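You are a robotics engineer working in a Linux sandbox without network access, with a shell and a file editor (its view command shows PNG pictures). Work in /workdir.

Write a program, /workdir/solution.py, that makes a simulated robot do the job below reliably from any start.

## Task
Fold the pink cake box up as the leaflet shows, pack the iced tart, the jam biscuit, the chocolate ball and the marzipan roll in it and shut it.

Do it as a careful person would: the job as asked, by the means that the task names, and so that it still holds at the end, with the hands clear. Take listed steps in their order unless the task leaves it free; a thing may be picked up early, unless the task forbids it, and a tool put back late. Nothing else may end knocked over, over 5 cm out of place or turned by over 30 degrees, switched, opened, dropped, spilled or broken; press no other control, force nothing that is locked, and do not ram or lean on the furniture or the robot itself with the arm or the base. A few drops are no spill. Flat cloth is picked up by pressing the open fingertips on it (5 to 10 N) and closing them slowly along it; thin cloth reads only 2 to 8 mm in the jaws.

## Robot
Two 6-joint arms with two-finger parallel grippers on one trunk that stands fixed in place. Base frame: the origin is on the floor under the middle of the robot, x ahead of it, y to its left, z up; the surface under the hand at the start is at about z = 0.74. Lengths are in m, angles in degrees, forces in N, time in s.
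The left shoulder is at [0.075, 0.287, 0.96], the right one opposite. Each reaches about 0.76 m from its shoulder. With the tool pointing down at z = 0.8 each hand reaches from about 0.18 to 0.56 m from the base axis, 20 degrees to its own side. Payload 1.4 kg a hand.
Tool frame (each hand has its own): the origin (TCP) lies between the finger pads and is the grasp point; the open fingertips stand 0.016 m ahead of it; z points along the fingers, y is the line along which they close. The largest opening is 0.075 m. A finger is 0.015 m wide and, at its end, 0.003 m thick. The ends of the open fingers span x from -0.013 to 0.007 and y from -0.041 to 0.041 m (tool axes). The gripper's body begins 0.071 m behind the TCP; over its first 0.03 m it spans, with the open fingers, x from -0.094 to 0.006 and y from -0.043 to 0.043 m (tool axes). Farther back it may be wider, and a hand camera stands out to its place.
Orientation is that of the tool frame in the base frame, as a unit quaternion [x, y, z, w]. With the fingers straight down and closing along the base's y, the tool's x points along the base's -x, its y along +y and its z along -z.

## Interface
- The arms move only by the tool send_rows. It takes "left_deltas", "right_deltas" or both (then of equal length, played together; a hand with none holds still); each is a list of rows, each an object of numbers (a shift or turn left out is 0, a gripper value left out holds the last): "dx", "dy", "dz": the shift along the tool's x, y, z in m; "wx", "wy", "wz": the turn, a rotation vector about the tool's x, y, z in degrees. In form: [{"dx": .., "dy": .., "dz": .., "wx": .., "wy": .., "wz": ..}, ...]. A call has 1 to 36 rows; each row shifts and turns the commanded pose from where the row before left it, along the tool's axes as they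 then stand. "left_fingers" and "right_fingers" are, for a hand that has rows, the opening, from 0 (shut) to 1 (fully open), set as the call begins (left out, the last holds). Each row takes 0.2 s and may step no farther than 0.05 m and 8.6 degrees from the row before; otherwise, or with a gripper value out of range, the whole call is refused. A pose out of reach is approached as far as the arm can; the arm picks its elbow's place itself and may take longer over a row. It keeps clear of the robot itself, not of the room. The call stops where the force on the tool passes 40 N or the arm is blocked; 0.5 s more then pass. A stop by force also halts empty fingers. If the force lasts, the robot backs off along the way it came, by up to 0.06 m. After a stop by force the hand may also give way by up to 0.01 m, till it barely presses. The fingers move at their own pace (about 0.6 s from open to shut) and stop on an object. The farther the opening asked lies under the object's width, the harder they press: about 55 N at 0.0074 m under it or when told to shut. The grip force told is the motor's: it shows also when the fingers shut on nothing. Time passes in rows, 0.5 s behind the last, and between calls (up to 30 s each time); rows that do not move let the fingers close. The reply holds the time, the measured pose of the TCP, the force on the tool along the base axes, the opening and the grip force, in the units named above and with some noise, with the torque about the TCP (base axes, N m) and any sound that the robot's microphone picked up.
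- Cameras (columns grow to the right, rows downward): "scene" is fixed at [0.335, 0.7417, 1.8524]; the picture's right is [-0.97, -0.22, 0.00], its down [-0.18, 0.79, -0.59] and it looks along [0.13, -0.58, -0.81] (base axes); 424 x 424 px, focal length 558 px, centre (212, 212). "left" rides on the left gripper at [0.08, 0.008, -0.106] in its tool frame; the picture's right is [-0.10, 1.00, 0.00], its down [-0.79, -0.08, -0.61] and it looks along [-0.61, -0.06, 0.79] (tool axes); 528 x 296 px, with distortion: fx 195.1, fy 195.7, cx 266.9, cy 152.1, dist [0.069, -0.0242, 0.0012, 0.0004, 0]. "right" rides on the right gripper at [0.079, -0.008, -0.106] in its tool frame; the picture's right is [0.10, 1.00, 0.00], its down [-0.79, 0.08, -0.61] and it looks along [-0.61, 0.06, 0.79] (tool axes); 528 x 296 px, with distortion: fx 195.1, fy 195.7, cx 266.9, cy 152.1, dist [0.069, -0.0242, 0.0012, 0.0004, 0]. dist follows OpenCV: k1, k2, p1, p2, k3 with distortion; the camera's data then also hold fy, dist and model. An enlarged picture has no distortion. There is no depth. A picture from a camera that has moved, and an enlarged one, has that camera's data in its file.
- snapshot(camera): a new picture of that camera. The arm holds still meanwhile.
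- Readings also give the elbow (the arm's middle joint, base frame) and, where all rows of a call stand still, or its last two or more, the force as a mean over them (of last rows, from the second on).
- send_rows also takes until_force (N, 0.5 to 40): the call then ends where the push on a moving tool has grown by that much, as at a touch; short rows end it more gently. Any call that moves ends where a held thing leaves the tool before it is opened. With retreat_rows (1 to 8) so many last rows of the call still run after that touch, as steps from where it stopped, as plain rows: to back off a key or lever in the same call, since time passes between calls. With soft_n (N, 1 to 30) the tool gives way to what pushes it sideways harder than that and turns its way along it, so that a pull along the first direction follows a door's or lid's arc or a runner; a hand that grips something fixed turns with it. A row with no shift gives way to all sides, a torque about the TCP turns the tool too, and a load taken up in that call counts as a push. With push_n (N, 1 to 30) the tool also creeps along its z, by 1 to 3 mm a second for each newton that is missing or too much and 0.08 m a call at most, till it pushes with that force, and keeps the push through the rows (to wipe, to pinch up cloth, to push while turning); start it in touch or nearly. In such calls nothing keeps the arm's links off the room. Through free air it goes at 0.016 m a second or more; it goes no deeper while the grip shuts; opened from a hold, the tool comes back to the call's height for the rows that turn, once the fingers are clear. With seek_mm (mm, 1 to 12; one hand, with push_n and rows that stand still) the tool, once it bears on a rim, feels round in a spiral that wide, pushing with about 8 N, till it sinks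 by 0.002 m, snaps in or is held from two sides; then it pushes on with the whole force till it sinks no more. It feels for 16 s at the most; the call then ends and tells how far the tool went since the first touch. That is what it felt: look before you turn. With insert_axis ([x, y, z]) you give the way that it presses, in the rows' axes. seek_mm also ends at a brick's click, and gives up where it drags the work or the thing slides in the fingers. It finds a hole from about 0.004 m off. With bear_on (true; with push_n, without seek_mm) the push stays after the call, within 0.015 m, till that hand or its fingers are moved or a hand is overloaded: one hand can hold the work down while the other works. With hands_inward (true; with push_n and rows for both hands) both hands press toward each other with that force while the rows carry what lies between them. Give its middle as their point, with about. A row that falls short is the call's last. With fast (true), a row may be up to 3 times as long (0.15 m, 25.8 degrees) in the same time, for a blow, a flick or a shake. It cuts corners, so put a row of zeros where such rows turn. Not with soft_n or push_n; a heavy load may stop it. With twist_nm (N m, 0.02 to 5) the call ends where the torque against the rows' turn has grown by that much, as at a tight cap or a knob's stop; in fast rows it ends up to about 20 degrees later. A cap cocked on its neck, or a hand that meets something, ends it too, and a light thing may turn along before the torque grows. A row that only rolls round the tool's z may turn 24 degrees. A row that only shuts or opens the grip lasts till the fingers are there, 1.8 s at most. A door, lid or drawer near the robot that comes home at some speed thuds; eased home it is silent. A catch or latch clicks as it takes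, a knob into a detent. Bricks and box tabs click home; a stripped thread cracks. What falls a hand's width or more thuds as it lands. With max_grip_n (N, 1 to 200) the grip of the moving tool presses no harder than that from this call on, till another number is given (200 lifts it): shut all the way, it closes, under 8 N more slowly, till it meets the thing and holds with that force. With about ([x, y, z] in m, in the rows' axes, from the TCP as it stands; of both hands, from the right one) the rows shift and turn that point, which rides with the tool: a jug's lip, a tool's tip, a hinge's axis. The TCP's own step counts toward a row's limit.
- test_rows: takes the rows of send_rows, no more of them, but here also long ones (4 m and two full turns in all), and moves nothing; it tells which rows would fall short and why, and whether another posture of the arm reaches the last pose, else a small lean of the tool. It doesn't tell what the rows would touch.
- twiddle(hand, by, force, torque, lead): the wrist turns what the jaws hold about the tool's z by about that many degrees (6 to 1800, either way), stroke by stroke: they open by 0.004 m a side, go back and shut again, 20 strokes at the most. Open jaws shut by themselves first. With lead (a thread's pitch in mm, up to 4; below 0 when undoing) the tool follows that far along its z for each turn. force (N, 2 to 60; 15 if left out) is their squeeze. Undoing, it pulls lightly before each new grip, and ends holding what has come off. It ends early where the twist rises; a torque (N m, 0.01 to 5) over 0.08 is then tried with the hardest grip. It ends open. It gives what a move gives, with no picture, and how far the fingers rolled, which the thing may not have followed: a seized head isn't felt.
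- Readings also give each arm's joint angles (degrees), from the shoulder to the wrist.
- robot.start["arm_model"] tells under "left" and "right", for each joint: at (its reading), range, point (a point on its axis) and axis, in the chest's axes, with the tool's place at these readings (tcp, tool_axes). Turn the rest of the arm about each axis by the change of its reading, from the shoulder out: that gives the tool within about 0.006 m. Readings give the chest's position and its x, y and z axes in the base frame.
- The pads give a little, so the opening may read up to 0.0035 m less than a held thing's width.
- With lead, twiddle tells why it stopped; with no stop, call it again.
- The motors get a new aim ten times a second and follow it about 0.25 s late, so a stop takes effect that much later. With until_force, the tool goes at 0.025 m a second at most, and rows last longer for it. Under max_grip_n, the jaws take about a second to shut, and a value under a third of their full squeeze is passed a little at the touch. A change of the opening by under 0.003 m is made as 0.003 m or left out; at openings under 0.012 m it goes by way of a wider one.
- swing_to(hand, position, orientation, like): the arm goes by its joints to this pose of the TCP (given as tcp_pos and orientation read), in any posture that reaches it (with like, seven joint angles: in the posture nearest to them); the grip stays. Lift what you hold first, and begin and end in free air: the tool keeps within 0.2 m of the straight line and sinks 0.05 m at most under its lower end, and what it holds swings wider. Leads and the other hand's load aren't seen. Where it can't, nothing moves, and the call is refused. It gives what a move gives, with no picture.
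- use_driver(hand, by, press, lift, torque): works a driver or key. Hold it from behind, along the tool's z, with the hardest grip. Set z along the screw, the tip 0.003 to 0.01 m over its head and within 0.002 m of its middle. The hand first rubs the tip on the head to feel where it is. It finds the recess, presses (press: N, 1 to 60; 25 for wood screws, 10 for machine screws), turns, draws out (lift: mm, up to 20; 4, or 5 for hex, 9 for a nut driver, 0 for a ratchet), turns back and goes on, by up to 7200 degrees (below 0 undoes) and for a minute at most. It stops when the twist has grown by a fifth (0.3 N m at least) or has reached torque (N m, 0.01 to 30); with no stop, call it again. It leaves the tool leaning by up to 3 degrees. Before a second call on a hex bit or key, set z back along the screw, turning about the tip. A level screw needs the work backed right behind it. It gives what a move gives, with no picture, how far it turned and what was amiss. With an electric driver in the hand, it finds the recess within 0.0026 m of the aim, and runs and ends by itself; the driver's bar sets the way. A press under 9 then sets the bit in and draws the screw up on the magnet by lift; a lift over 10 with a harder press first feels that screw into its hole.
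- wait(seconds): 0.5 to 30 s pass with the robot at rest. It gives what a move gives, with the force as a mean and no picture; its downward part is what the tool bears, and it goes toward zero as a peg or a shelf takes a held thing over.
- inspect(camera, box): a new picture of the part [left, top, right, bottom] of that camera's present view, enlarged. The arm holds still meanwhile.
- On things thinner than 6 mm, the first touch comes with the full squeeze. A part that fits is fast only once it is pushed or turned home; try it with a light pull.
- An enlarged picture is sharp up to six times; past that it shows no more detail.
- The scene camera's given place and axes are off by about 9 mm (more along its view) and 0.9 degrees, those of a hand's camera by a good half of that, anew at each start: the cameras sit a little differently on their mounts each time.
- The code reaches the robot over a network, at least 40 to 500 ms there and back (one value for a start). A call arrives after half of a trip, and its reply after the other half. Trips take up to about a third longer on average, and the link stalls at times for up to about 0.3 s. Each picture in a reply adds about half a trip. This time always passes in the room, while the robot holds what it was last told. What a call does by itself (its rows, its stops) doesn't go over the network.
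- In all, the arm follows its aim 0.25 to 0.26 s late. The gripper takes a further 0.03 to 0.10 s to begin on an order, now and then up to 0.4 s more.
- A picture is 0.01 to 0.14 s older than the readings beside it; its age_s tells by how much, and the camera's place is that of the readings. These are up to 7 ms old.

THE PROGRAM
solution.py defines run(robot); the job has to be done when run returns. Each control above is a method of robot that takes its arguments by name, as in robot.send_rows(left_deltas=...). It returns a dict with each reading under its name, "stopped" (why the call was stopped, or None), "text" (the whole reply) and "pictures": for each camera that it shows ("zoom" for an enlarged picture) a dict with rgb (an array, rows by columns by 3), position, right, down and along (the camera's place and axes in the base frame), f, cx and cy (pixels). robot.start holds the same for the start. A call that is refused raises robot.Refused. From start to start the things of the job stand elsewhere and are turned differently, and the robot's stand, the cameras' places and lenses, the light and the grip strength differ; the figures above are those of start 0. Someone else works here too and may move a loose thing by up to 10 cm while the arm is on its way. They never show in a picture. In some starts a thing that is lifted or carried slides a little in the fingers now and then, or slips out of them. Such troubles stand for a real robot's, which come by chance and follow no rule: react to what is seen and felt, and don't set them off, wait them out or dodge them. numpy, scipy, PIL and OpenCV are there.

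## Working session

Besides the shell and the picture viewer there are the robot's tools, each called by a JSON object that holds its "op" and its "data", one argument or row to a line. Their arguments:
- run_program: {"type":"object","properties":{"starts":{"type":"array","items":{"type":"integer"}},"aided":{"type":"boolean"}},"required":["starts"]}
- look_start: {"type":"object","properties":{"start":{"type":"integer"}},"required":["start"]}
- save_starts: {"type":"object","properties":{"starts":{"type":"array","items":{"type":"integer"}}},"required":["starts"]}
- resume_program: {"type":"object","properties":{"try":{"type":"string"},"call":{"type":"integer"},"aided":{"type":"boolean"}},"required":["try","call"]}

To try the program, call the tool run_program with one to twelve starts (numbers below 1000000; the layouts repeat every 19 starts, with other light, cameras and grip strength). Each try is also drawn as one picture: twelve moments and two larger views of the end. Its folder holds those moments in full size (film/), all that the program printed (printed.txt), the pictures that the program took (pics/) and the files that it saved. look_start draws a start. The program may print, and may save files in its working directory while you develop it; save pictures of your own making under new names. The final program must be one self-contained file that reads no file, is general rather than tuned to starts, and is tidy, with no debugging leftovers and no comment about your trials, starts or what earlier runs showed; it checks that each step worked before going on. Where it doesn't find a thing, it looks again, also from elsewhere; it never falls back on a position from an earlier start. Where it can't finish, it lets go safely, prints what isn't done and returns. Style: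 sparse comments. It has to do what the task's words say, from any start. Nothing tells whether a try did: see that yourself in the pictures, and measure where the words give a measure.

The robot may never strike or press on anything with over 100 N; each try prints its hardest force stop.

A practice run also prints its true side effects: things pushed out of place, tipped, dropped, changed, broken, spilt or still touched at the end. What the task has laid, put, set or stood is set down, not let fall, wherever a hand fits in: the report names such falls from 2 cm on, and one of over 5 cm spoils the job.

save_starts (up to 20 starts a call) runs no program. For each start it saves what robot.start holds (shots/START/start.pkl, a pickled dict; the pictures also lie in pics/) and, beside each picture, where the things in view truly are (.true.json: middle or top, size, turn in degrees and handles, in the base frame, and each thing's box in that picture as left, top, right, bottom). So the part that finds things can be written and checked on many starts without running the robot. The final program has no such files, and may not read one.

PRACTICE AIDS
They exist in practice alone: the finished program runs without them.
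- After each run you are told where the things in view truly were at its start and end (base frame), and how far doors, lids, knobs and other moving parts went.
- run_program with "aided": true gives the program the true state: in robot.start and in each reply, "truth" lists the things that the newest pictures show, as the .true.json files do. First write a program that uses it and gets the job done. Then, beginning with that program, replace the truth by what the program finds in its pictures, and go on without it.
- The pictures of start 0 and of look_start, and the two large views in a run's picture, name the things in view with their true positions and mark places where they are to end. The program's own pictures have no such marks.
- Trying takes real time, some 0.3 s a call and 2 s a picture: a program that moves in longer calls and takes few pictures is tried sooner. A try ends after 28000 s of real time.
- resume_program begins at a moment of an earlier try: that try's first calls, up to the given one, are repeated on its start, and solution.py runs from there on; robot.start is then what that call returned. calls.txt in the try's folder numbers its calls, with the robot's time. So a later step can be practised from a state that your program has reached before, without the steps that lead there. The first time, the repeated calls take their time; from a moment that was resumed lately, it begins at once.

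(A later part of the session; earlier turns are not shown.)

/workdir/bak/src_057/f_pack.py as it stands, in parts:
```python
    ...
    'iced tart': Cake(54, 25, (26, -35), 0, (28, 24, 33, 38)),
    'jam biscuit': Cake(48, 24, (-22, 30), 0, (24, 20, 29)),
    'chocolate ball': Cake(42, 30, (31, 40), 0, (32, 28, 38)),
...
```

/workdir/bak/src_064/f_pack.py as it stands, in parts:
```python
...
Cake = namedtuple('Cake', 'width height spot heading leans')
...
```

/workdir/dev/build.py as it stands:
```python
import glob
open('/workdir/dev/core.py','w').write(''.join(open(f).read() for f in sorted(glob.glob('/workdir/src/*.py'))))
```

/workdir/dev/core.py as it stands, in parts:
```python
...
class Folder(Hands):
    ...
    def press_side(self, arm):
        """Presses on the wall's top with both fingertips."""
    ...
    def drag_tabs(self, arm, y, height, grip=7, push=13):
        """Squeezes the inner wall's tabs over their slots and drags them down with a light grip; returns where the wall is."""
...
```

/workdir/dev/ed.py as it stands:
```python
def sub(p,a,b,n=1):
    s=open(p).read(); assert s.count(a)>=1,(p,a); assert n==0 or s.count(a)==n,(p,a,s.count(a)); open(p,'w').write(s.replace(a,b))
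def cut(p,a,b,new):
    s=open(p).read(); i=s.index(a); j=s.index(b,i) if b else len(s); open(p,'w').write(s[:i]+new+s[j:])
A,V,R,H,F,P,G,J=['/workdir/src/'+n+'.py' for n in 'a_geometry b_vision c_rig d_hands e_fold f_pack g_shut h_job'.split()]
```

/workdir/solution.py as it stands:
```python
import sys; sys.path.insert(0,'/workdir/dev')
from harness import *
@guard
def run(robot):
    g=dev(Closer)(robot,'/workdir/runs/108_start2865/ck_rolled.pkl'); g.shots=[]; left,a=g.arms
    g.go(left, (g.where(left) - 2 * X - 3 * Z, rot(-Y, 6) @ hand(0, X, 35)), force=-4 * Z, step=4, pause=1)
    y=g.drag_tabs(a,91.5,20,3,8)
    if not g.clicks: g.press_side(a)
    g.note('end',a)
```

```bash
cd /workdir && wc -l src/*.py && cat src/e_fold.py
```

```text
  222 src/a_geometry.py
  258 src/b_vision.py
  361 src/c_rig.py
  149 src/d_hands.py
  447 src/e_fold.py
  234 src/f_pack.py
  271 src/g_shut.py
   42 src/h_job.py
 1984 total
# ---------------------------------------------------------------- folding

BACK_POSE, EARS_POSE = vec(403, 174, 75), vec(370, 230, 2)
# For each ear, as its sweep begins and ends: the hand's heading, where it leans and how far, and the tips' height.
SWEEPS = {
    'left front ear': ((80, -40, 22, 18), (75, -125, 22, 19)),
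    'left back ear': ((-68, -70, 50, 24), (-68, -70, 32, 24)),
    'right front ear': ((100, 65, 38, 18), (55, 110, 30, 20)),
    'right back ear': ((68, 70, 50, 24), (68, 70, 32, 24)),
}


def sprung(angle):
    """Where a crease comes to rest after it was held at an angle."""
    return 0.634 * angle - 5


class Folder(Hands):
    def check_fold(self, flap, least):
        if self.angle(flap) < least:
            raise Failure(f'the {flap} does not stay folded')

    def place_blank(self):
        for force in (6, 10, 12, 12, 12, 12):
            goal = self.in_free_area(420, 200 if self.state[2] > -12 else 280, self.state[2])[:2]
            if np.linalg.norm(self.state[:2] - goal) < 25:
                return
            self.drag(goal, force)
            self.survey()
        raise Failure('the blank does not slide into place')

    def pinch(self, arm, flap, edge, outward, camera_side, squeeze=16, tilt=31):
        """Bends a flat flap up: one finger stands on the panel behind it, the other takes its edge along."""
        tilted = lambda angle: rot(np.cross(outward, Z), angle) @ hand(bearing(-camera_side))
        middle = lambda height: self.on(flap, edge, {flap: 0.85 * self.angle(flap)}) * [1, 1, 0] - 33 * outward + height * Z
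        R = tilted(-1.2)
        self.hover(arm, middle(60), R)
        self.go(arm, (middle(10), R), step=15)
        self.look(arm)
        self.go(arm, (middle(CARD / 2), R), force=-5 * Z, step=5, pause=1)
        self.feel_table(arm, O, CARD / 2)
        for press in (18, 15, 12):
            self.go(arm, (middle(CARD / 2), R), force=-press * Z, step=5)
            self.move(arm, opening=54 - np.clip(self.angle(flap) - 8, 0, 20) / 2, max_grip_n=squeeze)
            if not self.interrupted():
                break
        at = pad(R, -outward, arm.width + 2)
        anchor = self.where(arm, at) * [1, 1, 0] + CARD * Z
        self.go(arm, (anchor, tilted(tilt)), force=-press * Z, at=at, swing=8)
        self.note('tilted', arm, at)
        self.go(arm, (anchor + 2 * Z, tilted(tilt)), at=at, opening=75, max_grip_n=200)
        self.go(arm, (anchor + 45 * Z, tilted(tilt / 2)), at=at)
        self.loosen(9, 2)
        self.peer(arm, middle(125), tilted(20), flap, self.angle(flap) + vec(3, 12), 4)
        self.note('rest', arm, at)

    def lift_flap(self, flap, edge, outward, camera_side, enough):
        for count in range(10):
            self.pinch(self.left, flap, edge, outward, camera_side)
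            if self.angle(flap) > enough * min(1, 1.4 - count / 10):
                return
        raise Failure(f'the {flap} does not come off the table')

    def scoop(self, arm, flap, edge, A, opening=44):
        """Slides a finger under a flap that stands off the table and grips it; returns the point held."""
        angle = np.clip(self.angle(flap) * 1.25 + 25, 50, 85)
        R = self.held(flap, edge, A, {flap: angle})[1]
        outward = np.cross(Z, PANELS[flap][2])
        at = pad(R, outward, opening) + lower_corner(R)
        self.hover(arm, self.on(flap, edge) + 15 * outward + 35 * Z, R, at=at)
        overlap = min(22, (self.on(flap, edge)[2] - 4.5) / -R[2, 2])
        under = self.on(flap, edge) + overlap * R[:, 2]
        self.go(arm, (under + 16 * outward + 10 * Z, R), at=at, opening=opening, step=15)
        self.go(arm, (under + 16 * outward, R), (under - 2 * outward, R), at=at, step=6)
        self.note('under', arm, at)
        point = edge + overlap * A[:, 2]
        self.go(arm, self.held(flap, point, A, {flap: angle}), opening=0, step=12, pause=1)
        self.expect(flap, angle, 5)
        self.loosen(4, 2)
        self.note(f'gripped {overlap:.0f} {arm.width:.2f}', arm)
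        if overlap < 20:
            point = edge + 22 * A[:, 2]
            self.move(arm, opening=13)
            self.go(arm, self.held(flap, point, A), step=4)
            self.move(arm, opening=0)
            self.note(f'deeper {arm.width:.2f}', arm)
        self.check_grip(arm, flap)
        return point

    def shift_box(self, goal):
        """Carries the box by its front wall to a pose (x, y, yaw)."""
        arm, grip = self.left, self.held('front', vec(-90, 0, 0), astride(X, Y), {'front': 90})
        self.hover(arm, grip[0] + 50 * Z, grip[1])
        self.go(arm, grip, step=15)
        self.move(arm, opening=0)
        self.carry(arm, (grip[0] + 2 * Z, grip[1]), goal)
        self.go(arm, grip, force=-2 * Z)
        self.move(arm, opening=75)
        self.peer(arm, grip[0] + 70 * Z, grip[1])

    def sweep_ear(self, arm, ear, push=1.5):
        """Takes an ear round with the shut fingers until it's bent well past the right angle."""
        side, end = arm.side, 1 if 'back' in ear else -1
        start, top = min(self.angle(ear), 90) - 8, 156 if ear == 'right front ear' else 150
        first, last = vec(*SWEEPS[ear][0]), vec(*SWEEPS[ear][1])

        def pose(angle):
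            *axes, height = first + (last - first) * np.clip((angle - 20) / 90, 0, 1)
            return self.on(ear, vec((HALF_DEPTH + height) * end, 130.5 * side, -11), {ear: angle}), \
                hand(axes[0], heading(axes[1]), axes[2])

        def inward(angle):
            return unit(self.on(ear, Z, {ear: angle}) - self.on(ear, O, {ear: angle}))

        tip, R = pose(start)
        self.hover(arm, tip - 60 * R[:, 2], R)
        self.go(arm, (tip - 50 * R[:, 2], R), opening=0, pause=1)
        self.go(arm, (tip, R), step=12)
        self.note('behind', arm)
        self.move(arm, *[self.aim(arm, *pose(a), push * min(a / 90, 1) * inward(a)) for a in np.linspace(start + 10, top, 14)], step=10)
        self.note('swept', arm)
        self.wait(6)
        self.note('held', arm)
        self.go(arm, *map(pose, np.linspace(top, 80, 5)))
        tip, R = pose(80)
        self.go(arm, (tip + 60 * Z, R))
        wall = PANELS[ear][0]
        self.expect(wall, self.angle(wall) - 4, 4)
        self.loosen(2, 1)
        self.peer(arm, vec(30 - 20 * end, 110 * side, 130), hand(-68 * side, heading(-70 * side), 25), ear, (86, 3), 3)
        self.note('rest', arm)

    def fold_ear(self, arm, ear):
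        for _ in range(3):
            if self.angle(ear) > 70:
                return
            self.sweep_ear(arm, ear)
            if self.astray(EARS_POSE):
                raise Failure('the box has slid from under the hand')
        self.check_fold(ear, 45)

    def fold_front(self):
        """Stands the front wall up, turns the box by it to where the wrist has room, and bends it well over."""
        if self.angle('front') > 70:
            return
        arm = self.left
        self.place_blank()
        for side in (1,) if self.state[2] > -12 else (-1, 1):
            edge, A = vec(-110.5, 30 * side, 0), astride(X, side * Y)
            if self.angle('front') < 36:
                self.lift_flap('front', edge, -X, side * Y, 36)
            point = self.scoop(arm, 'front', edge, A)
            at = lambda angle: self.held('front', point, A, {'front': angle})
            self.go(arm, *map(at, np.linspace(self.angle('front'), 90, 3)), force=-8 * Z, step=10)
            self.expect('front', 90, 3)
            self.carry(arm, (self.where(arm) + 3 * Z, at(90)[1]), BACK_POSE if side > 0 else vec(370, 240, 22))
            self.note('carried', arm)
            top = 145 if side > 0 else 100
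            self.go(arm, *map(at, np.linspace(90, top, 12)), force=-10 * Z, step=10)
            self.note('over', arm)
            self.check_grip(arm, 'front')
            self.wait(8)
            self.go(arm, *map(at, np.linspace(top, 90, 6)), force=-4 * Z)
            self.move(arm, opening=75)
            self.withdraw(arm)
            self.expect('front', sprung(top), 1)
            self.loosen(3, 2)
            self.confirm(arm)
            self.note('front done', arm)
        self.check_fold('front', 70)

    def fold_back(self):
        """Takes the lid round by its wing, and the back wall with it, while the other hand holds the floor down."""
        if self.angle('back') > 62:
            return
        arm, A, edge = self.left, astride(-Y, -X, -20), vec(180, 125.5, 0)
        if self.astray(BACK_POSE):
            self.shift_box(BACK_POSE)
        if self.on('left wing', edge)[2] < 16:
            self.lift_flap('left wing', edge, Y, -X, 20)
        self.pin(self.right, vec(-10, -40, 0), hand(0, X, 30), 17)
        point = self.scoop(arm, 'left wing', vec(166, 125.5, 0), A)
        at = lambda back, lid: self.held('left wing', point, A, {'back': back, 'lid': lid, 'left wing': 65})
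        lid = lambda back: np.interp(back, [0, 25, 50, 90, 120, 144], [0, -30, -55, -70, -76, -80])
        self.move(arm, *[self.aim(arm, *at(b, lid(b)), (5 + (b > 75)) * rot(Y, -b) @ Z) for b in np.linspace(0, 144, 16)], step=8)
        self.note('over', arm)
        self.check_grip(arm, 'left wing')
        self.wait(12)
        self.note('held', arm)
        self.go(arm, *[at(90 + 54 * s, -42 - 38 * s) for s in (0.75, 0.5, 0.25, 0)], step=10)
        tip, R = at(90, -42)
        self.move(arm, opening=50)
        self.go(arm, (tip - 40 * R[:, 2], R))
        self.move(arm, opening=75)
        for flap, angle, doubt in (('back', 76, 5), ('lid', -37, 6), ('left wing', 35, 4),
                                   ('left back ear', -3, 4), ('right back ear', -3, 4)):
            self.expect(flap, angle, doubt)
        self.loosen(7, 3)
        self.confirm(arm)
        self.note('back done', arm)
        self.check_fold('back', 62)
        self.withdraw(self.right)
        self.park(self.right)

    def fold_left_ears(self):
        left, right = self.arms
        self.shift_box(EARS_POSE)
        self.park(left)
        self.pin(right, vec(10, -50, 0), hand(-30, heading(30), 30))
        for ear in ('left front ear', 'left back ear'):
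            self.fold_ear(left, ear)
        self.withdraw(right)
        self.park(right)

    def stand_front(self, arm):
        """Nudges the front wall upright, so that its ears sink below the side walls' tops."""
        R = hand(70, Y, 25)
        outside = lambda gap, z=35: (vec(-HALF_DEPTH - 4 - gap, -45, z), R)
        self.travel(arm, self.aim(arm, *outside(25, 75)), 0)
        self.go(arm, outside(25), step=15)
        self.go(arm, outside(0), force=2 * X, step=6, pause=3)
        self.note('stood', arm)
        self.go(arm, outside(15), outside(15, 75))
        self.expect('front', 86, 3)

    def fold_right_side(self):
        left, right = self.arms
        if self.astray(EARS_POSE):
            self.shift_box(EARS_POSE)
        self.pin(left, vec(0, 50, 0), hand(-75, heading(-90), 35))
        for ear in ('right front ear', 'right back ear'):
            self.fold_ear(right, ear)
        self.raise_side(right)
        self.stand_front(right)
        self.withdraw(left)
        self.hold_ear(left)
        self.loosen(5, 3)
        self.hover(right, vec(-5, -150, 105), hand(0, X, 15))
        self.roll_side(right)
        self.go(left, (self.where(left) - 2 * X - 3 * Z, rot(-Y, 6) @ hand(0, X, 35)), force=-4 * Z, step=4, pause=1)
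        self.note('upright', left)
        self.lock_side(right)
        self.withdraw(left, opening=34)
        self.loosen(3, 2)

    def fold_left_side(self):
        left, right = self.arms
        if 'left outer' in self.fixed:
            return
        if right.width > 10 or self.where(right)[2] > HEIGHT:
            self.grip_wall(right)
        self.raise_side(left)
        if self.where(left)[2] > 120:
            self.hover(left, vec(-5, 150, 105), hand(0, X, 15))
        self.roll_side(left)
        self.lock_side(left)
        self.leave_wall(left)
        for flap, angle, doubt in (('left wing', 15, 12), ('right wing', 0, 8), ('lid', -41, 8), ('tuck', 0, 4)):
            self.expect(flap, angle, doubt)
        self.loosen(3, 2)
        self.peer(left, vec(20, 110, 170), hand(0, X, 30))
        self.leave_wall(right)
        self.park(right)

    def grip_wall(self, arm):
        tip, R = vec(-12, 88 * arm.side, 28), hand(0, X, 15)
        self.hover(arm, tip + 60 * Z, R)
        self.go(arm, (tip, R), opening=40, step=15)
        self.move(arm, opening=0)
        return tip, R

    def leave_wall(self, arm):
        self.go(arm, (self.where(arm), hand(0, X, 15)))
        self.move(arm, opening=30)
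        self.withdraw(arm)
        self.move(arm, opening=75)

    def lift_side(self, arm):
        lifted = lambda: self.on(arm.name + ' inner', vec(0, 197 * arm.side, 0))[2] > 15
        for slant, gap in ((3, 9), (6, 13), (1, 9), (4, 16), (8, 6)):
            if not lifted():
                self.lift_edge(arm, slant, gap)
        if not lifted():
            raise Failure(f'the {arm.name} side does not come off the table')

    def lift_edge(self, arm, slant, gap, push=8):
        """Raises a side flap's free edge by pushing a pad against it and drawing it up."""
        side, name = arm.side, arm.name
        inward = -side * Y

        def aim(y, z, force=O, tilt=slant):
            R = rot(X, -tilt * side) @ hand(0, X, tilt / 2)
            return self.aim(arm, vec(0, y * side, z), R, force, pad(R, side * Y))

        R = rot(X, -8 * side) @ hand(0)
        at = pad(R, side * Y)
        self.hover(arm, vec(0, 205 * side, 70), R, at=at)
        self.move(arm, aim(197 + gap, 14), step=15)
        self.look(arm)
        self.move(arm, aim(197 + gap, 10), aim(197 + gap, 0, -5 * Z), step=4, pause=1)
        self.note('down', arm, at)
        self.feel_table(arm, at + lower_corner(rot(Y, -slant / 2) @ R), 0)
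        self.move(arm, aim(197, 0, push * inward - 6 * Z), aim(197, 0, push * inward - 3 * Z), step=4, pause=1)
        self.note('against', arm, at)
        self.move(arm, aim(197, 5, push * inward + Z), step=2)
        self.move(arm, aim(193, 18, 3.5 * inward + Z), aim(177, 37, 2.5 * inward + Z, 6), aim(150, 50, 2 * inward + Z, 12), step=5)
        self.note('lifted', arm, at)
        self.wait(2)
        self.move(arm, aim(190, 50, O, 12), aim(215, 70, O, 12))
        for part, angle, doubt in (('outer', 1, 1.5), ('top', 33, 10), ('inner', 6, 4)):
            self.expect(f'{name} {part}', angle, doubt)
        self.look(arm, name + ' top', (35, 15, 0), 7)
        self.note('rest', arm, at)

    def raise_side(self, arm):
        """Takes the outer wall up with a pad under the inner one and holds it till its crease has set."""
        side, name = arm.side, arm.name
        if self.angle(name + ' outer') > 35 or name + ' front ear' in self.fixed:
            return
        self.lift_side(arm)
        self.clicks = 0
        R = rot(X, -35 * side) @ hand(0, X, 10)
        at = pad(R, side * Y, 56)
        aim = lambda y, z, force=O: self.aim(arm, vec(0, y * side, z), R, force, at)

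        def arc(angle, force=1.5):
            y, z, _ = vec(91, 0, 0) + 69 * heading(angle)
            return aim(y, z, force * rot(X, side * angle) @ Z)

        _, y, z = np.abs(self.on(name + ' inner', vec(0, 197.2 * side, 0)))
        low = max(z - 26, 4)
        y -= 0.7 * (z - low)
        if self.where(arm)[2] > 120:
            self.travel(arm, aim(y + 32, low + 60), 75)
        self.move(arm, aim(y + 32, low + 25), aim(y + 16, low), opening=56, step=12)
        self.note('before', arm, at)
        self.move(arm, aim(y, low), *map(arc, (16, 30)), step=5)
        self.note('under', arm, at)
        self.move(arm, *map(arc, (45, 60, 75, 88, 97)), step=7)
        self.note('up', arm, at)
        self.wait(6)
        self.move(arm, arc(75, 0), arc(50, 0), aim(175, 60), aim(205, 80))
        for part, angle, doubt in (('outer', 47, 6), ('top', 31, 5), ('inner', 7, 3)):
            self.expect(f'{name} {part}', angle, doubt)
        self.confirm(arm)
        self.note('rest', arm, at)
        self.check_fold(name + ' outer', 25)

    def hold_ear(self, arm, lean=35):
        """Holds the back wall by its ear, just short of upright: any farther and it gets under the side wall's top."""
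        final = vec(26, 88 * arm.side, 24), hand(0, X, lean)

        def pose(back):
            Q = rot(-Y, back - 90)
            return HALF_DEPTH * X + Q @ (final[0] - HALF_DEPTH * X), Q @ final[1]

        tip, R = pose(min(self.angle('back'), 85))
        self.hover(arm, tip - 55 * R[:, 2], R)
        self.go(arm, (tip - 45 * R[:, 2], R), opening=34, pause=1)
        self.go(arm, (tip, R), step=12)
        self.move(arm, opening=0)
        self.note('ear gripped', arm)
        self.move(arm, self.aim(arm, *pose(82), -3 * Z), self.aim(arm, *pose(91), -6 * Z), step=5, pause=1)
        self.go(arm, (self.where(arm) + pose(87)[0] - pose(92)[0], pose(87)[1]), step=3, pause=2)
        self.expect('back', 87, 2)
        self.note('ear down', arm)

    def fork_wall(self, arm, y, z, tilt, opening):
        """The pose astride a side wall that has the outer fingertip at (y, z)."""
        R = rot(X, -arm.side * tilt) @ hand(0, X, 15)
        return vec(-8, arm.side * y, z) - R @ pad(R, arm.side * Y, opening), R

    def roll_side(self, arm):
        """Takes the flap over the ears with one finger while the other backs the outer wall, and strokes it down."""
        forks = lambda opening, *stages: [self.fork_wall(arm, *stage, opening) for stage in stages]
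        self.fix(f'{arm.name} front ear', f'{arm.name} back ear')
        for part in ('outer', 'top', 'inner'):
            self.expect(f'{arm.name} {part}', 70, 15)
        self.go(arm, *forks(55, (218, 72, 30), (208, 45, 30)), opening=55)
        self.note('behind', arm)
        self.go(arm, *forks(55, (186, 47, 30), (155, 54, 35)), step=8)
        for out in (0, 6, 12):
            self.go(arm, *forks(55, (119 + out, 52, 40)), opening=55, step=8)
            self.note('115', arm)
            self.go(arm, *forks(55, (107 + out, 42, 42), (101 + out, 37, 34)), step=5)
            self.go(arm, *forks(48, (93 + out / 2, 35, 24)), opening=48, step=5)
            self.note('180', arm)
            self.go(arm, *forks(37, (91, 36, 19)), opening=37, step=5, max_grip_n=30)
            self.go(arm, *forks(26, (90, 36, 12)), opening=26, step=5, pause=1)
            self.go(arm, *forks(26, (89, 28, 3), (89, 20, 0)), force=-2 * Z, step=4, pause=1)
            self.note('stroked', arm)
            if self.where(arm)[2] < 40:
                return
            self.go(arm, *forks(55, (112, 56, 25)), opening=55, step=8)
        raise Failure(f'the {arm.name} side does not go over the ears')

    def press_side(self, arm):
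        """Presses on the wall's top with both fingertips."""
        R = hand(-70 * arm.side, -arm.side * Y, 25)
        on_top = lambda height: (vec(-5, 87 * arm.side, HEIGHT + height) - R @ lower_corner(R), R)
        self.leave_wall(arm)
        for part, angle in (('outer', 89), ('top', 82), ('inner', 98)):
            self.expect(f'{arm.name} {part}', angle, 2)
        self.loosen(7, 4)
        self.note('left', arm)
        self.hover(arm, *on_top(55))
        self.note('hover', arm)
        self.go(arm, on_top(10), step=15)
        self.go(arm, on_top(1), step=5)
        self.go(arm, on_top(1), force=-15 * Z, step=6, pause=3)
        self.note('pressed', arm)
        self.withdraw(arm)

    def drag_tabs(self, arm, y, height, grip=7, push=13):
        """Squeezes the inner wall's tabs over their slots and drags them down with a light grip; returns where the wall is."""
        self.go(arm, self.fork_wall(arm, y, height, 0, 15), opening=15, step=6, pause=1, max_grip_n=200)
        self.go(arm, self.fork_wall(arm, y, height, 0, 6), force=-2 * Z, opening=0, max_grip_n=26, pause=3)
        self.note('squeezed', arm)
        if arm.width > 8:
            self.move(arm, opening=0, max_grip_n=200, pause=1)
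            self.note('hard', arm)
        y, z = np.abs(self.where(arm)[1:]) + (3, 0)
        self.move(arm, opening=0, max_grip_n=grip, pause=2)
        if arm.squeeze > grip + 5:
            self.note('stuck', arm)
            self.move(arm, opening=10, pause=1)
            self.move(arm, opening=0, pause=3)
        self.move(arm, self.aim(arm, *self.fork_wall(arm, y, z, 0, 6), -7 * Z),
                  self.aim(arm, *self.fork_wall(arm, y, 5, 0, 6), -push * Z), step=5, pause=3)
        self.note('slid', arm)
        return y

    def lock_side(self, arm):
        y = 91.5
        for height in (20, 26, 26, 14, 26, 26):
            y = self.drag_tabs(arm, y, height)
            if self.clicks:
                break
            self.go(arm, self.fork_wall(arm, y, 4, 0, 6), opening=15, max_grip_n=200)
        self.move(arm, opening=0, max_grip_n=200)
        if not self.clicks:
            raise Failure(f'the {arm.name} tabs do not click')
        self.fix(*family(arm.name + ' outer'))
        self.expect('front', 87, 1.5)
        self.expect('back', 88, 1.5)
        if {'left outer', 'right outer'} <= self.fixed:
            self.fix('front', 'back')
```

```bash
cd /workdir && grep -n "CAKES" -A8 src/b_vision.py | head -40; cat drv.py; cat mk.py
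```

```text
190:CAKES = {
191-    'iced tart': Cake(54, 25, (26, -35), [(PAPER, (20, 0), (26.5, 15)), (PASTRY, (25.5, 15), (24.5, 21)), (ICING, (21.5, 22), (17, 25))]),
192-    'jam biscuit': Cake(48, 24, (-21, 24), [(PAPER, (18, 0), (23.5, 11)), (DOUGH, (22.5, 11), (21.5, 17), (15, 23)), (JAM, (9.5, 24))]),
193-    'chocolate ball': Cake(42, 30, (26, 43), [(PAPER, (15, 0), (19, 11)), (SPRINKLED, (17, 11), (15, 19), (6, 27))]),
194-    'marzipan roll': Cake(26, 25, (-25, -41), [(DIPPED, (13, -33), (13, -20)), (MARZIPAN, (12.5, -20), (12.5, 20)), (DIPPED, (13, 20), (13, 33))]),
195-}
196-RING = np.array([heading(angle) for angle in range(0, 360, 15)])
197-Find = namedtuple('Find', 'score foot axis')
198-
--
244:    cake, lying = CAKES[name], name == 'marzipan roll'
245-    plain = logs = np.log(picture.smooth + 8)
246-    size = max(2, int(700 / np.linalg.norm(around - eye)))
247-    if name == 'chocolate ball':
248-        plain = cv2.morphologyEx(logs, cv2.MORPH_OPEN, cv2.getStructuringElement(cv2.MORPH_ELLIPSE, (2 * size + 1,) * 2))
249-    speckle = cv2.GaussianBlur(np.minimum(4 * (logs - plain).mean(2), 1), (0, 0), size / 2)
250-    colours = np.float32(np.dstack([plain @ np.array([[0.5, 0.5, -1], [1, -1, 0], [0.16, 0.16, 0.08]]).T, speckle]))
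251-    match = lambda *arguments: match_cake(colours, picture, eye, axes, cake, *arguments)
252-    count = int(np.ceil(reach / 60))
import sys; sys.path.insert(0,'/workdir/dev')
from harness import *
@guard
def run(robot): drive(robot)
"""builds the self-contained program from src without the notes"""
import glob,re,sys
s=''.join(open(f).read() for f in sorted(glob.glob('/workdir/src/*.py')))
s=s.replace("    def note(self, *a):\n        pass\n\n","").replace("self.best = best =","best =")
s=''.join(l for l in s.splitlines(True) if not re.match(r'\s*self\.note\(',l))
compile(s,'solution.py','exec'); open(sys.argv[1] if len(sys.argv)>1 else '/workdir/solution.py','w').write(s)
```

```bash
cd /workdir && cp -r src bak/src_111 && python3 - <<'E'
import sys
sys.path.insert(0,'dev')
from ed import *
cut(F,"    def press_side(self, arm):","    def drag_tabs(","")
sub(F,"def drag_tabs(self, arm, y, height, grip=7, push=13):","def drag_tabs(self, arm, y, height, grip, push):")
sub(F,"""        for height in (20, 26, 26, 14, 26, 26):
            y = self.drag_tabs(arm, y, height)
""","""        for effort in ((20, 7, 13), (26, 12, 20), (26, 12, 20), (20, 7, 13), (26, 14, 23), (26, 12, 20), (14, 7, 13), (26, 12, 20)):
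            y = self.drag_tabs(arm, y, *effort)
""")
sub(V,"Cake(42, 30, (26, 43)","Cake(42, 30, (26, 46)")
sub(V,"Cake(48, 24, (-21, 24)","Cake(48, 24, (-22, 30)")
sub(V,"Cake(26, 25, (-25, -41)","Cake(26, 25, (-25, -35)")
E
python3 dev/build.py; cp drv.py solution.py; cat src/f_pack.py
```

```text
# ---------------------------------------------------------------- packing; cakes are kept track of in the base frame

GRIP_HEIGHT, CARRY_HEIGHT, CAKE_GRIP = 2, 80, 3
PACK_POSE, GATE = vec(335, 140, 38), vec(0, -180, CARRY_HEIGHT)
TRAY_VIEWS = ((420, -230, 80), (470, -190, 0), (330, -200, 0), (420, -120, 80), (420, -330, 70), (400, 20, 60))
Plan = namedtuple('Plan', 'room lean take give goal')


def leaning(yaw, lean):
    return hand(yaw, heading(yaw), lean)


def arm_room(arm, tip, R):
    """How far a pose in the base frame is from the joints' ends (degrees) and from the robot's body (2 mm)."""
    joints = inverse(arm.side, tip, R)
    balls, radii = arm_balls(arm.side, joints)[3:], BALL_RADII[3:]
    return min(joint_margin(joints), np.min(balls[:, 0] - radii - np.where(balls[:, 2] - radii < 905, 164, 125)) / 2)


def cake_outline(name, find):
    cake = CAKES[name]
    ends = [O] if find.axis is None else [20 * heading(find.axis), -20 * heading(find.axis)]
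    return np.vstack([find.foot + end + cake.width / 2 * RING + 0.7 * cake.height * Z for end in ends])


class Packer(Folder):
    def __init__(self, robot):
        super().__init__(robot)
        self.cakes, self.packed, self.places, self.surveys = {}, [], [], 0

    def set_box(self):
        """Takes the box by its left wall to where the right hand reaches all of its floor."""
        arm = self.left
        tip, R = self.grip_wall(arm)
        self.carry(arm, (tip + Z, R), PACK_POSE)
        self.move(arm, opening=40)
        self.withdraw(arm)
        self.move(arm, opening=75)
        self.confirm(arm)
        self.note('set', arm)
        self.park(arm)

    def spot(self, name, share=1):
        return vec(*self.state[:2], FLOOR) + share * rot(Z, self.state[2]) @ vec(*CAKES[name].spot, 0)

    def inside_box(self, point):
        o, B = box_frame(self.state)
        return np.all(np.abs((point - o) @ B)[:2] < (HALF_DEPTH, HALF_WIDTH))

    def sight(self, name, picture, around, reach):
        """The best match for a cake on the tray or the table near a place, or in the box."""
        camera, others = self.right.camera(self.state), [find.foot for find in self.cakes.values()] + [O]
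        finds = [Find(0, around, None)]
        for level, centre, span, doubt in ((TRAY, around, reach, 0), (TABLE, around, reach, 0.08), (FLOOR, self.state, 90, 0.08)):
            find = find_cake(picture, *camera, name, vec(*centre[:2], level), span)
            if self.inside_box(find.foot) == (level == FLOOR) and cdist([find.foot], others).min() > 36:
                finds.append(find._replace(score=find.score - doubt))
        return max(finds, key=attrgetter('score'))

    def survey_cakes(self, name):
        """Searches for the cakes from above until the one named is found."""
        for _ in TRAY_VIEWS:
            x, y, yaw = TRAY_VIEWS[self.surveys % len(TRAY_VIEWS)]
            self.surveys += 1
            self.travel(self.right, within_reach(-1, vec(x, y, 940), leaning(yaw, -12)), 75)
            picture = self.snapshot(self.right)
            for (sure, near), each in product(((0.66, np.inf), (0.53, 190)), CAKES):
                if each not in self.cakes:
                    find = self.sight(each, picture, vec(420, y + 30, TABLE), 270)
                    if find.score > sure and cdist([find.foot], self.places + [O]).min() < near:
                        self.cakes[each] = find
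                        self.places += [find.foot] * int(find.foot[2] == TRAY)
            if name in self.cakes:
                return
        raise Failure(f'the {name} is not to be found')

    def plan(self, name, goals, headings):
        """The lean, the goal and the headings at both ends that leave the right hand most room."""
        cake, find, (o, B) = CAKES[name], self.cakes[name], box_frame(self.state)
        card = o + np.r_[self.rim(), place(self.state[ANGLES], FACE, FACE_OWNER)[0]] @ B.T
        things = np.vstack([card[card[:, 2] > TABLE + 4]] + [cake_outline(*item) for item in self.cakes.items() if item[0] != name])

        def room(foot, yaw, lean, opening):
            R, tip = leaning(yaw, lean), foot + GRIP_HEIGHT * Z
            least = min(arm_room(self.right, tip, R), arm_room(self.right, tip + 70 * Z, R),
                        *[2 * hand_distance((things - tip - rise * Z) @ R, opening).min() + 12 for rise in (0, 30)])
            return min(least, 12) + least / 20

        plans = []
        for lean in range(-20, 45, 4):
            yaws = range(-120, 131, 10) if find.axis is None else (find.axis, find.axis + 180)
            here, take = max((room(find.foot, yaw, lean, min(75, cake.width + 26)), yaw) for yaw in yaws)
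            for goal in goals:
                there, give = max((room(goal, yaw, lean, cake.width + 4), yaw) for yaw in headings)
                plans.append(Plan(min(here, there) - abs(lean - 22) / 10, lean, take, give, goal))
        return max(plans, key=attrgetter('room'))

    def next_move(self, name):
        """Plans a cake's way into the box, or else to a handier place on the tray."""
        turns = np.arange(-30, 61, 10) if self.cakes[name].axis is None else 90
        plans = [self.plan(name, [self.spot(name)], np.atleast_1d(self.state[2] + turns))]
        if plans[0].room < 1:
            taken = [find.foot for find in self.cakes.values()]
            free = [goal for goal in self.places + [vec(*np.mean(self.places, 0)[:2], TRAY)] if cdist([goal], taken).min() > 60]
            plans += [self.plan(name, free, range(-90, 91, 30))] if free else []
        return max(plans, key=attrgetter('room'))

    def recheck(self, name, reach, sure=0.6):
        """Looks at a cake again; tells whether it still stands about where it was thought to."""
        before = self.cakes.pop(name)
        picture = self.snapshot(self.right)
        find = find_cake(picture, *self.right.camera(self.state), name, before.foot, reach)
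        if find.score < sure:
            find = max(find, self.sight(name, picture, before.foot, 120), key=attrgetter('score'))
        self.note(f'saw {find.score:.2f} {(find.foot - before.foot)} {find.axis}')
        if find.score < min(sure, 0.52):
            return False
        self.cakes[name] = find
        return np.linalg.norm(find.foot - before.foot) < reach

    def holding(self, name):
        return self.right.squeeze > 1.1 and self.right.width < CAKES[name].width + 2

    def pick(self, name, plan):
        """Takes a cake up by its sides; returns the tool's point at its foot, or None."""
        arm, cake = self.right, CAKES[name]
        corner = lower_corner(leaning(0, plan.lean))

        def aim(height, force=O):
            _, foot, axis = self.cakes[name]
            yaw = plan.take if axis is None else plan.take + wrap(axis - plan.take, 180)
            R = leaning(yaw, plan.lean)
            return self.aim_world(arm, foot + heading(yaw) + (height - R[2] @ corner) * Z, R, force)

        self.travel(arm, aim(80), 75)
        if not self.recheck(name, 40):
            return None
        self.move(arm, aim(52), step=15)
        if not self.recheck(name, 15):
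            return None
        (eye, axes), find = arm.camera(self.state), self.cakes[name]
        ray = axes.T @ (find.foot + 15 * Z - eye)
        self.move(arm, aim(52), aim(8), step=10, opening=min(75, cake.width + 26))
        self.move(arm, aim(0, -6 * Z), step=4, pause=1)
        self.feel_table(arm, corner, find.foot[2] - TABLE)
        eye, axes = arm.camera(self.state, arm.looked_from)
        middle = eye + axes @ ray * (find.foot[2] + 15 - eye[2]) / (axes[2] @ ray)
        self.cakes[name] = find._replace(foot=vec(*middle[:2], find.foot[2]))
        self.move(arm, aim(GRIP_HEIGHT), step=5, pause=1)
        self.note(f'before {self.cakes[name].foot - self.pose(arm)[0]}')
        self.move(arm, opening=0.8 * cake.width, max_grip_n=CAKE_GRIP, pause=6)
        tip, R = self.pose(arm)
        along, offset = unit(R[:, 0] * [1, 1, 0]), self.cakes[name].foot - tip
        foot = R.T @ (np.clip(offset @ along, -2, 4) * along + offset[2] * Z)
        self.note(f'offset {offset @ along:.1f} {offset @ R[:, 1]:.1f} {offset[2]:.1f}')
        self.note(f'grip {foot} {arm.squeeze} N', arm)
        if self.holding(name):
            self.move(arm, aim(30), step=12)
        return foot if self.holding(name) else None

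    def bring(self, name, R, foot):
        """Carries a cake past the lid's wing and over its spot; tells whether the box is there to take it."""
        arm = self.right
        gate = self.aim_world(arm, self.to_world(GATE, R)[0], R, at=foot)
        aim = lambda: self.aim_world(arm, self.spot(name) + CARRY_HEIGHT * Z, R, at=foot)
        self.move(arm, *self.transit(arm, gate, 50), swing=7)
        for _ in range(4):
            if not self.holding(name) or not self.look(arm) or self.astray(PACK_POSE):
                break
            if np.linalg.norm(aim()[0] - arm.command[0]) < 15:
                return True
            self.move(arm, aim())
        self.move(arm, gate)
        return False

    def put(self, name, plan, foot):
        """Sets a cake down at its goal, or back where it was; tells whether it stayed in the fingers till then."""
        arm, yaw, goals = self.right, plan.give, [plan.goal]
        aim = lambda goal, height: self.aim_world(arm, goal + height * Z, leaning(yaw, plan.lean), at=foot)
        packing = plan.goal[2] == FLOOR
        if packing and self.bring(name, leaning(yaw, plan.lean), foot):
            goals = [self.spot(name, share) for share in (1, 0.85, 0.7)]
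            self.move(arm, aim(goals[0], 62), step=10)
        elif self.holding(name):
            if packing:
                yaw, goals = plan.take, [self.cakes[name].foot]
            self.move(arm, *self.transit(arm, aim(goals[0], 45), 50), swing=7)
        if not self.holding(name):
            return False
        self.move(arm, aim(goals[0], 30), step=8, pause=1)
        self.snapshot(arm)
        for goal in goals:
            self.move(arm, aim(goal, 30), aim(goal, -2), step=6, pause=1)
            self.note('down', arm, foot)
            if self.where(arm, foot)[2] < goal[2] - TABLE + 10:
                break
        held = self.holding(name)
        self.move(arm, opening=CAKES[name].width + 4, max_grip_n=200, pause=1)
        self.move(arm, aim(goal, 85), step=12)
        self.move(arm, opening=75)
        self.loosen(3, 2)
        self.cakes[name] = Find(1, goal, None if self.cakes[name].axis is None else yaw)
        if packing and goal[2] != FLOOR:
            raise Failure('the box is not where it was')
        return held

    def pack_cake(self, name):
        for _ in range(8):
            if self.astray(PACK_POSE):
                self.park(self.right)
                self.set_box()
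            for each in self.packed:
                self.cakes[each] = self.cakes[each]._replace(foot=self.spot(each))
            if name not in self.cakes:
                self.survey_cakes(name)
            if np.linalg.norm(self.cakes[name].foot - self.spot(name)) < 21:
                return self.packed.append(name)
            plan = self.next_move(name)
            self.note(f'{name} plan {np.rint(plan[:4])}')
            foot = self.pick(name, plan)
            if foot is not None and self.put(name, plan, foot):
                self.recheck(name, 14, 0.3)
            elif self.right.width < 74:
                self.move(self.right, opening=min(75, CAKES[name].width + 20), max_grip_n=200)
                self.cakes.pop(name, None)
        raise Failure(f'the {name} does not get into the box')

    def pack(self):
        for name in CAKES:
            if name not in self.packed:
                self.pack_cake(name)
        self.park(self.right)
```

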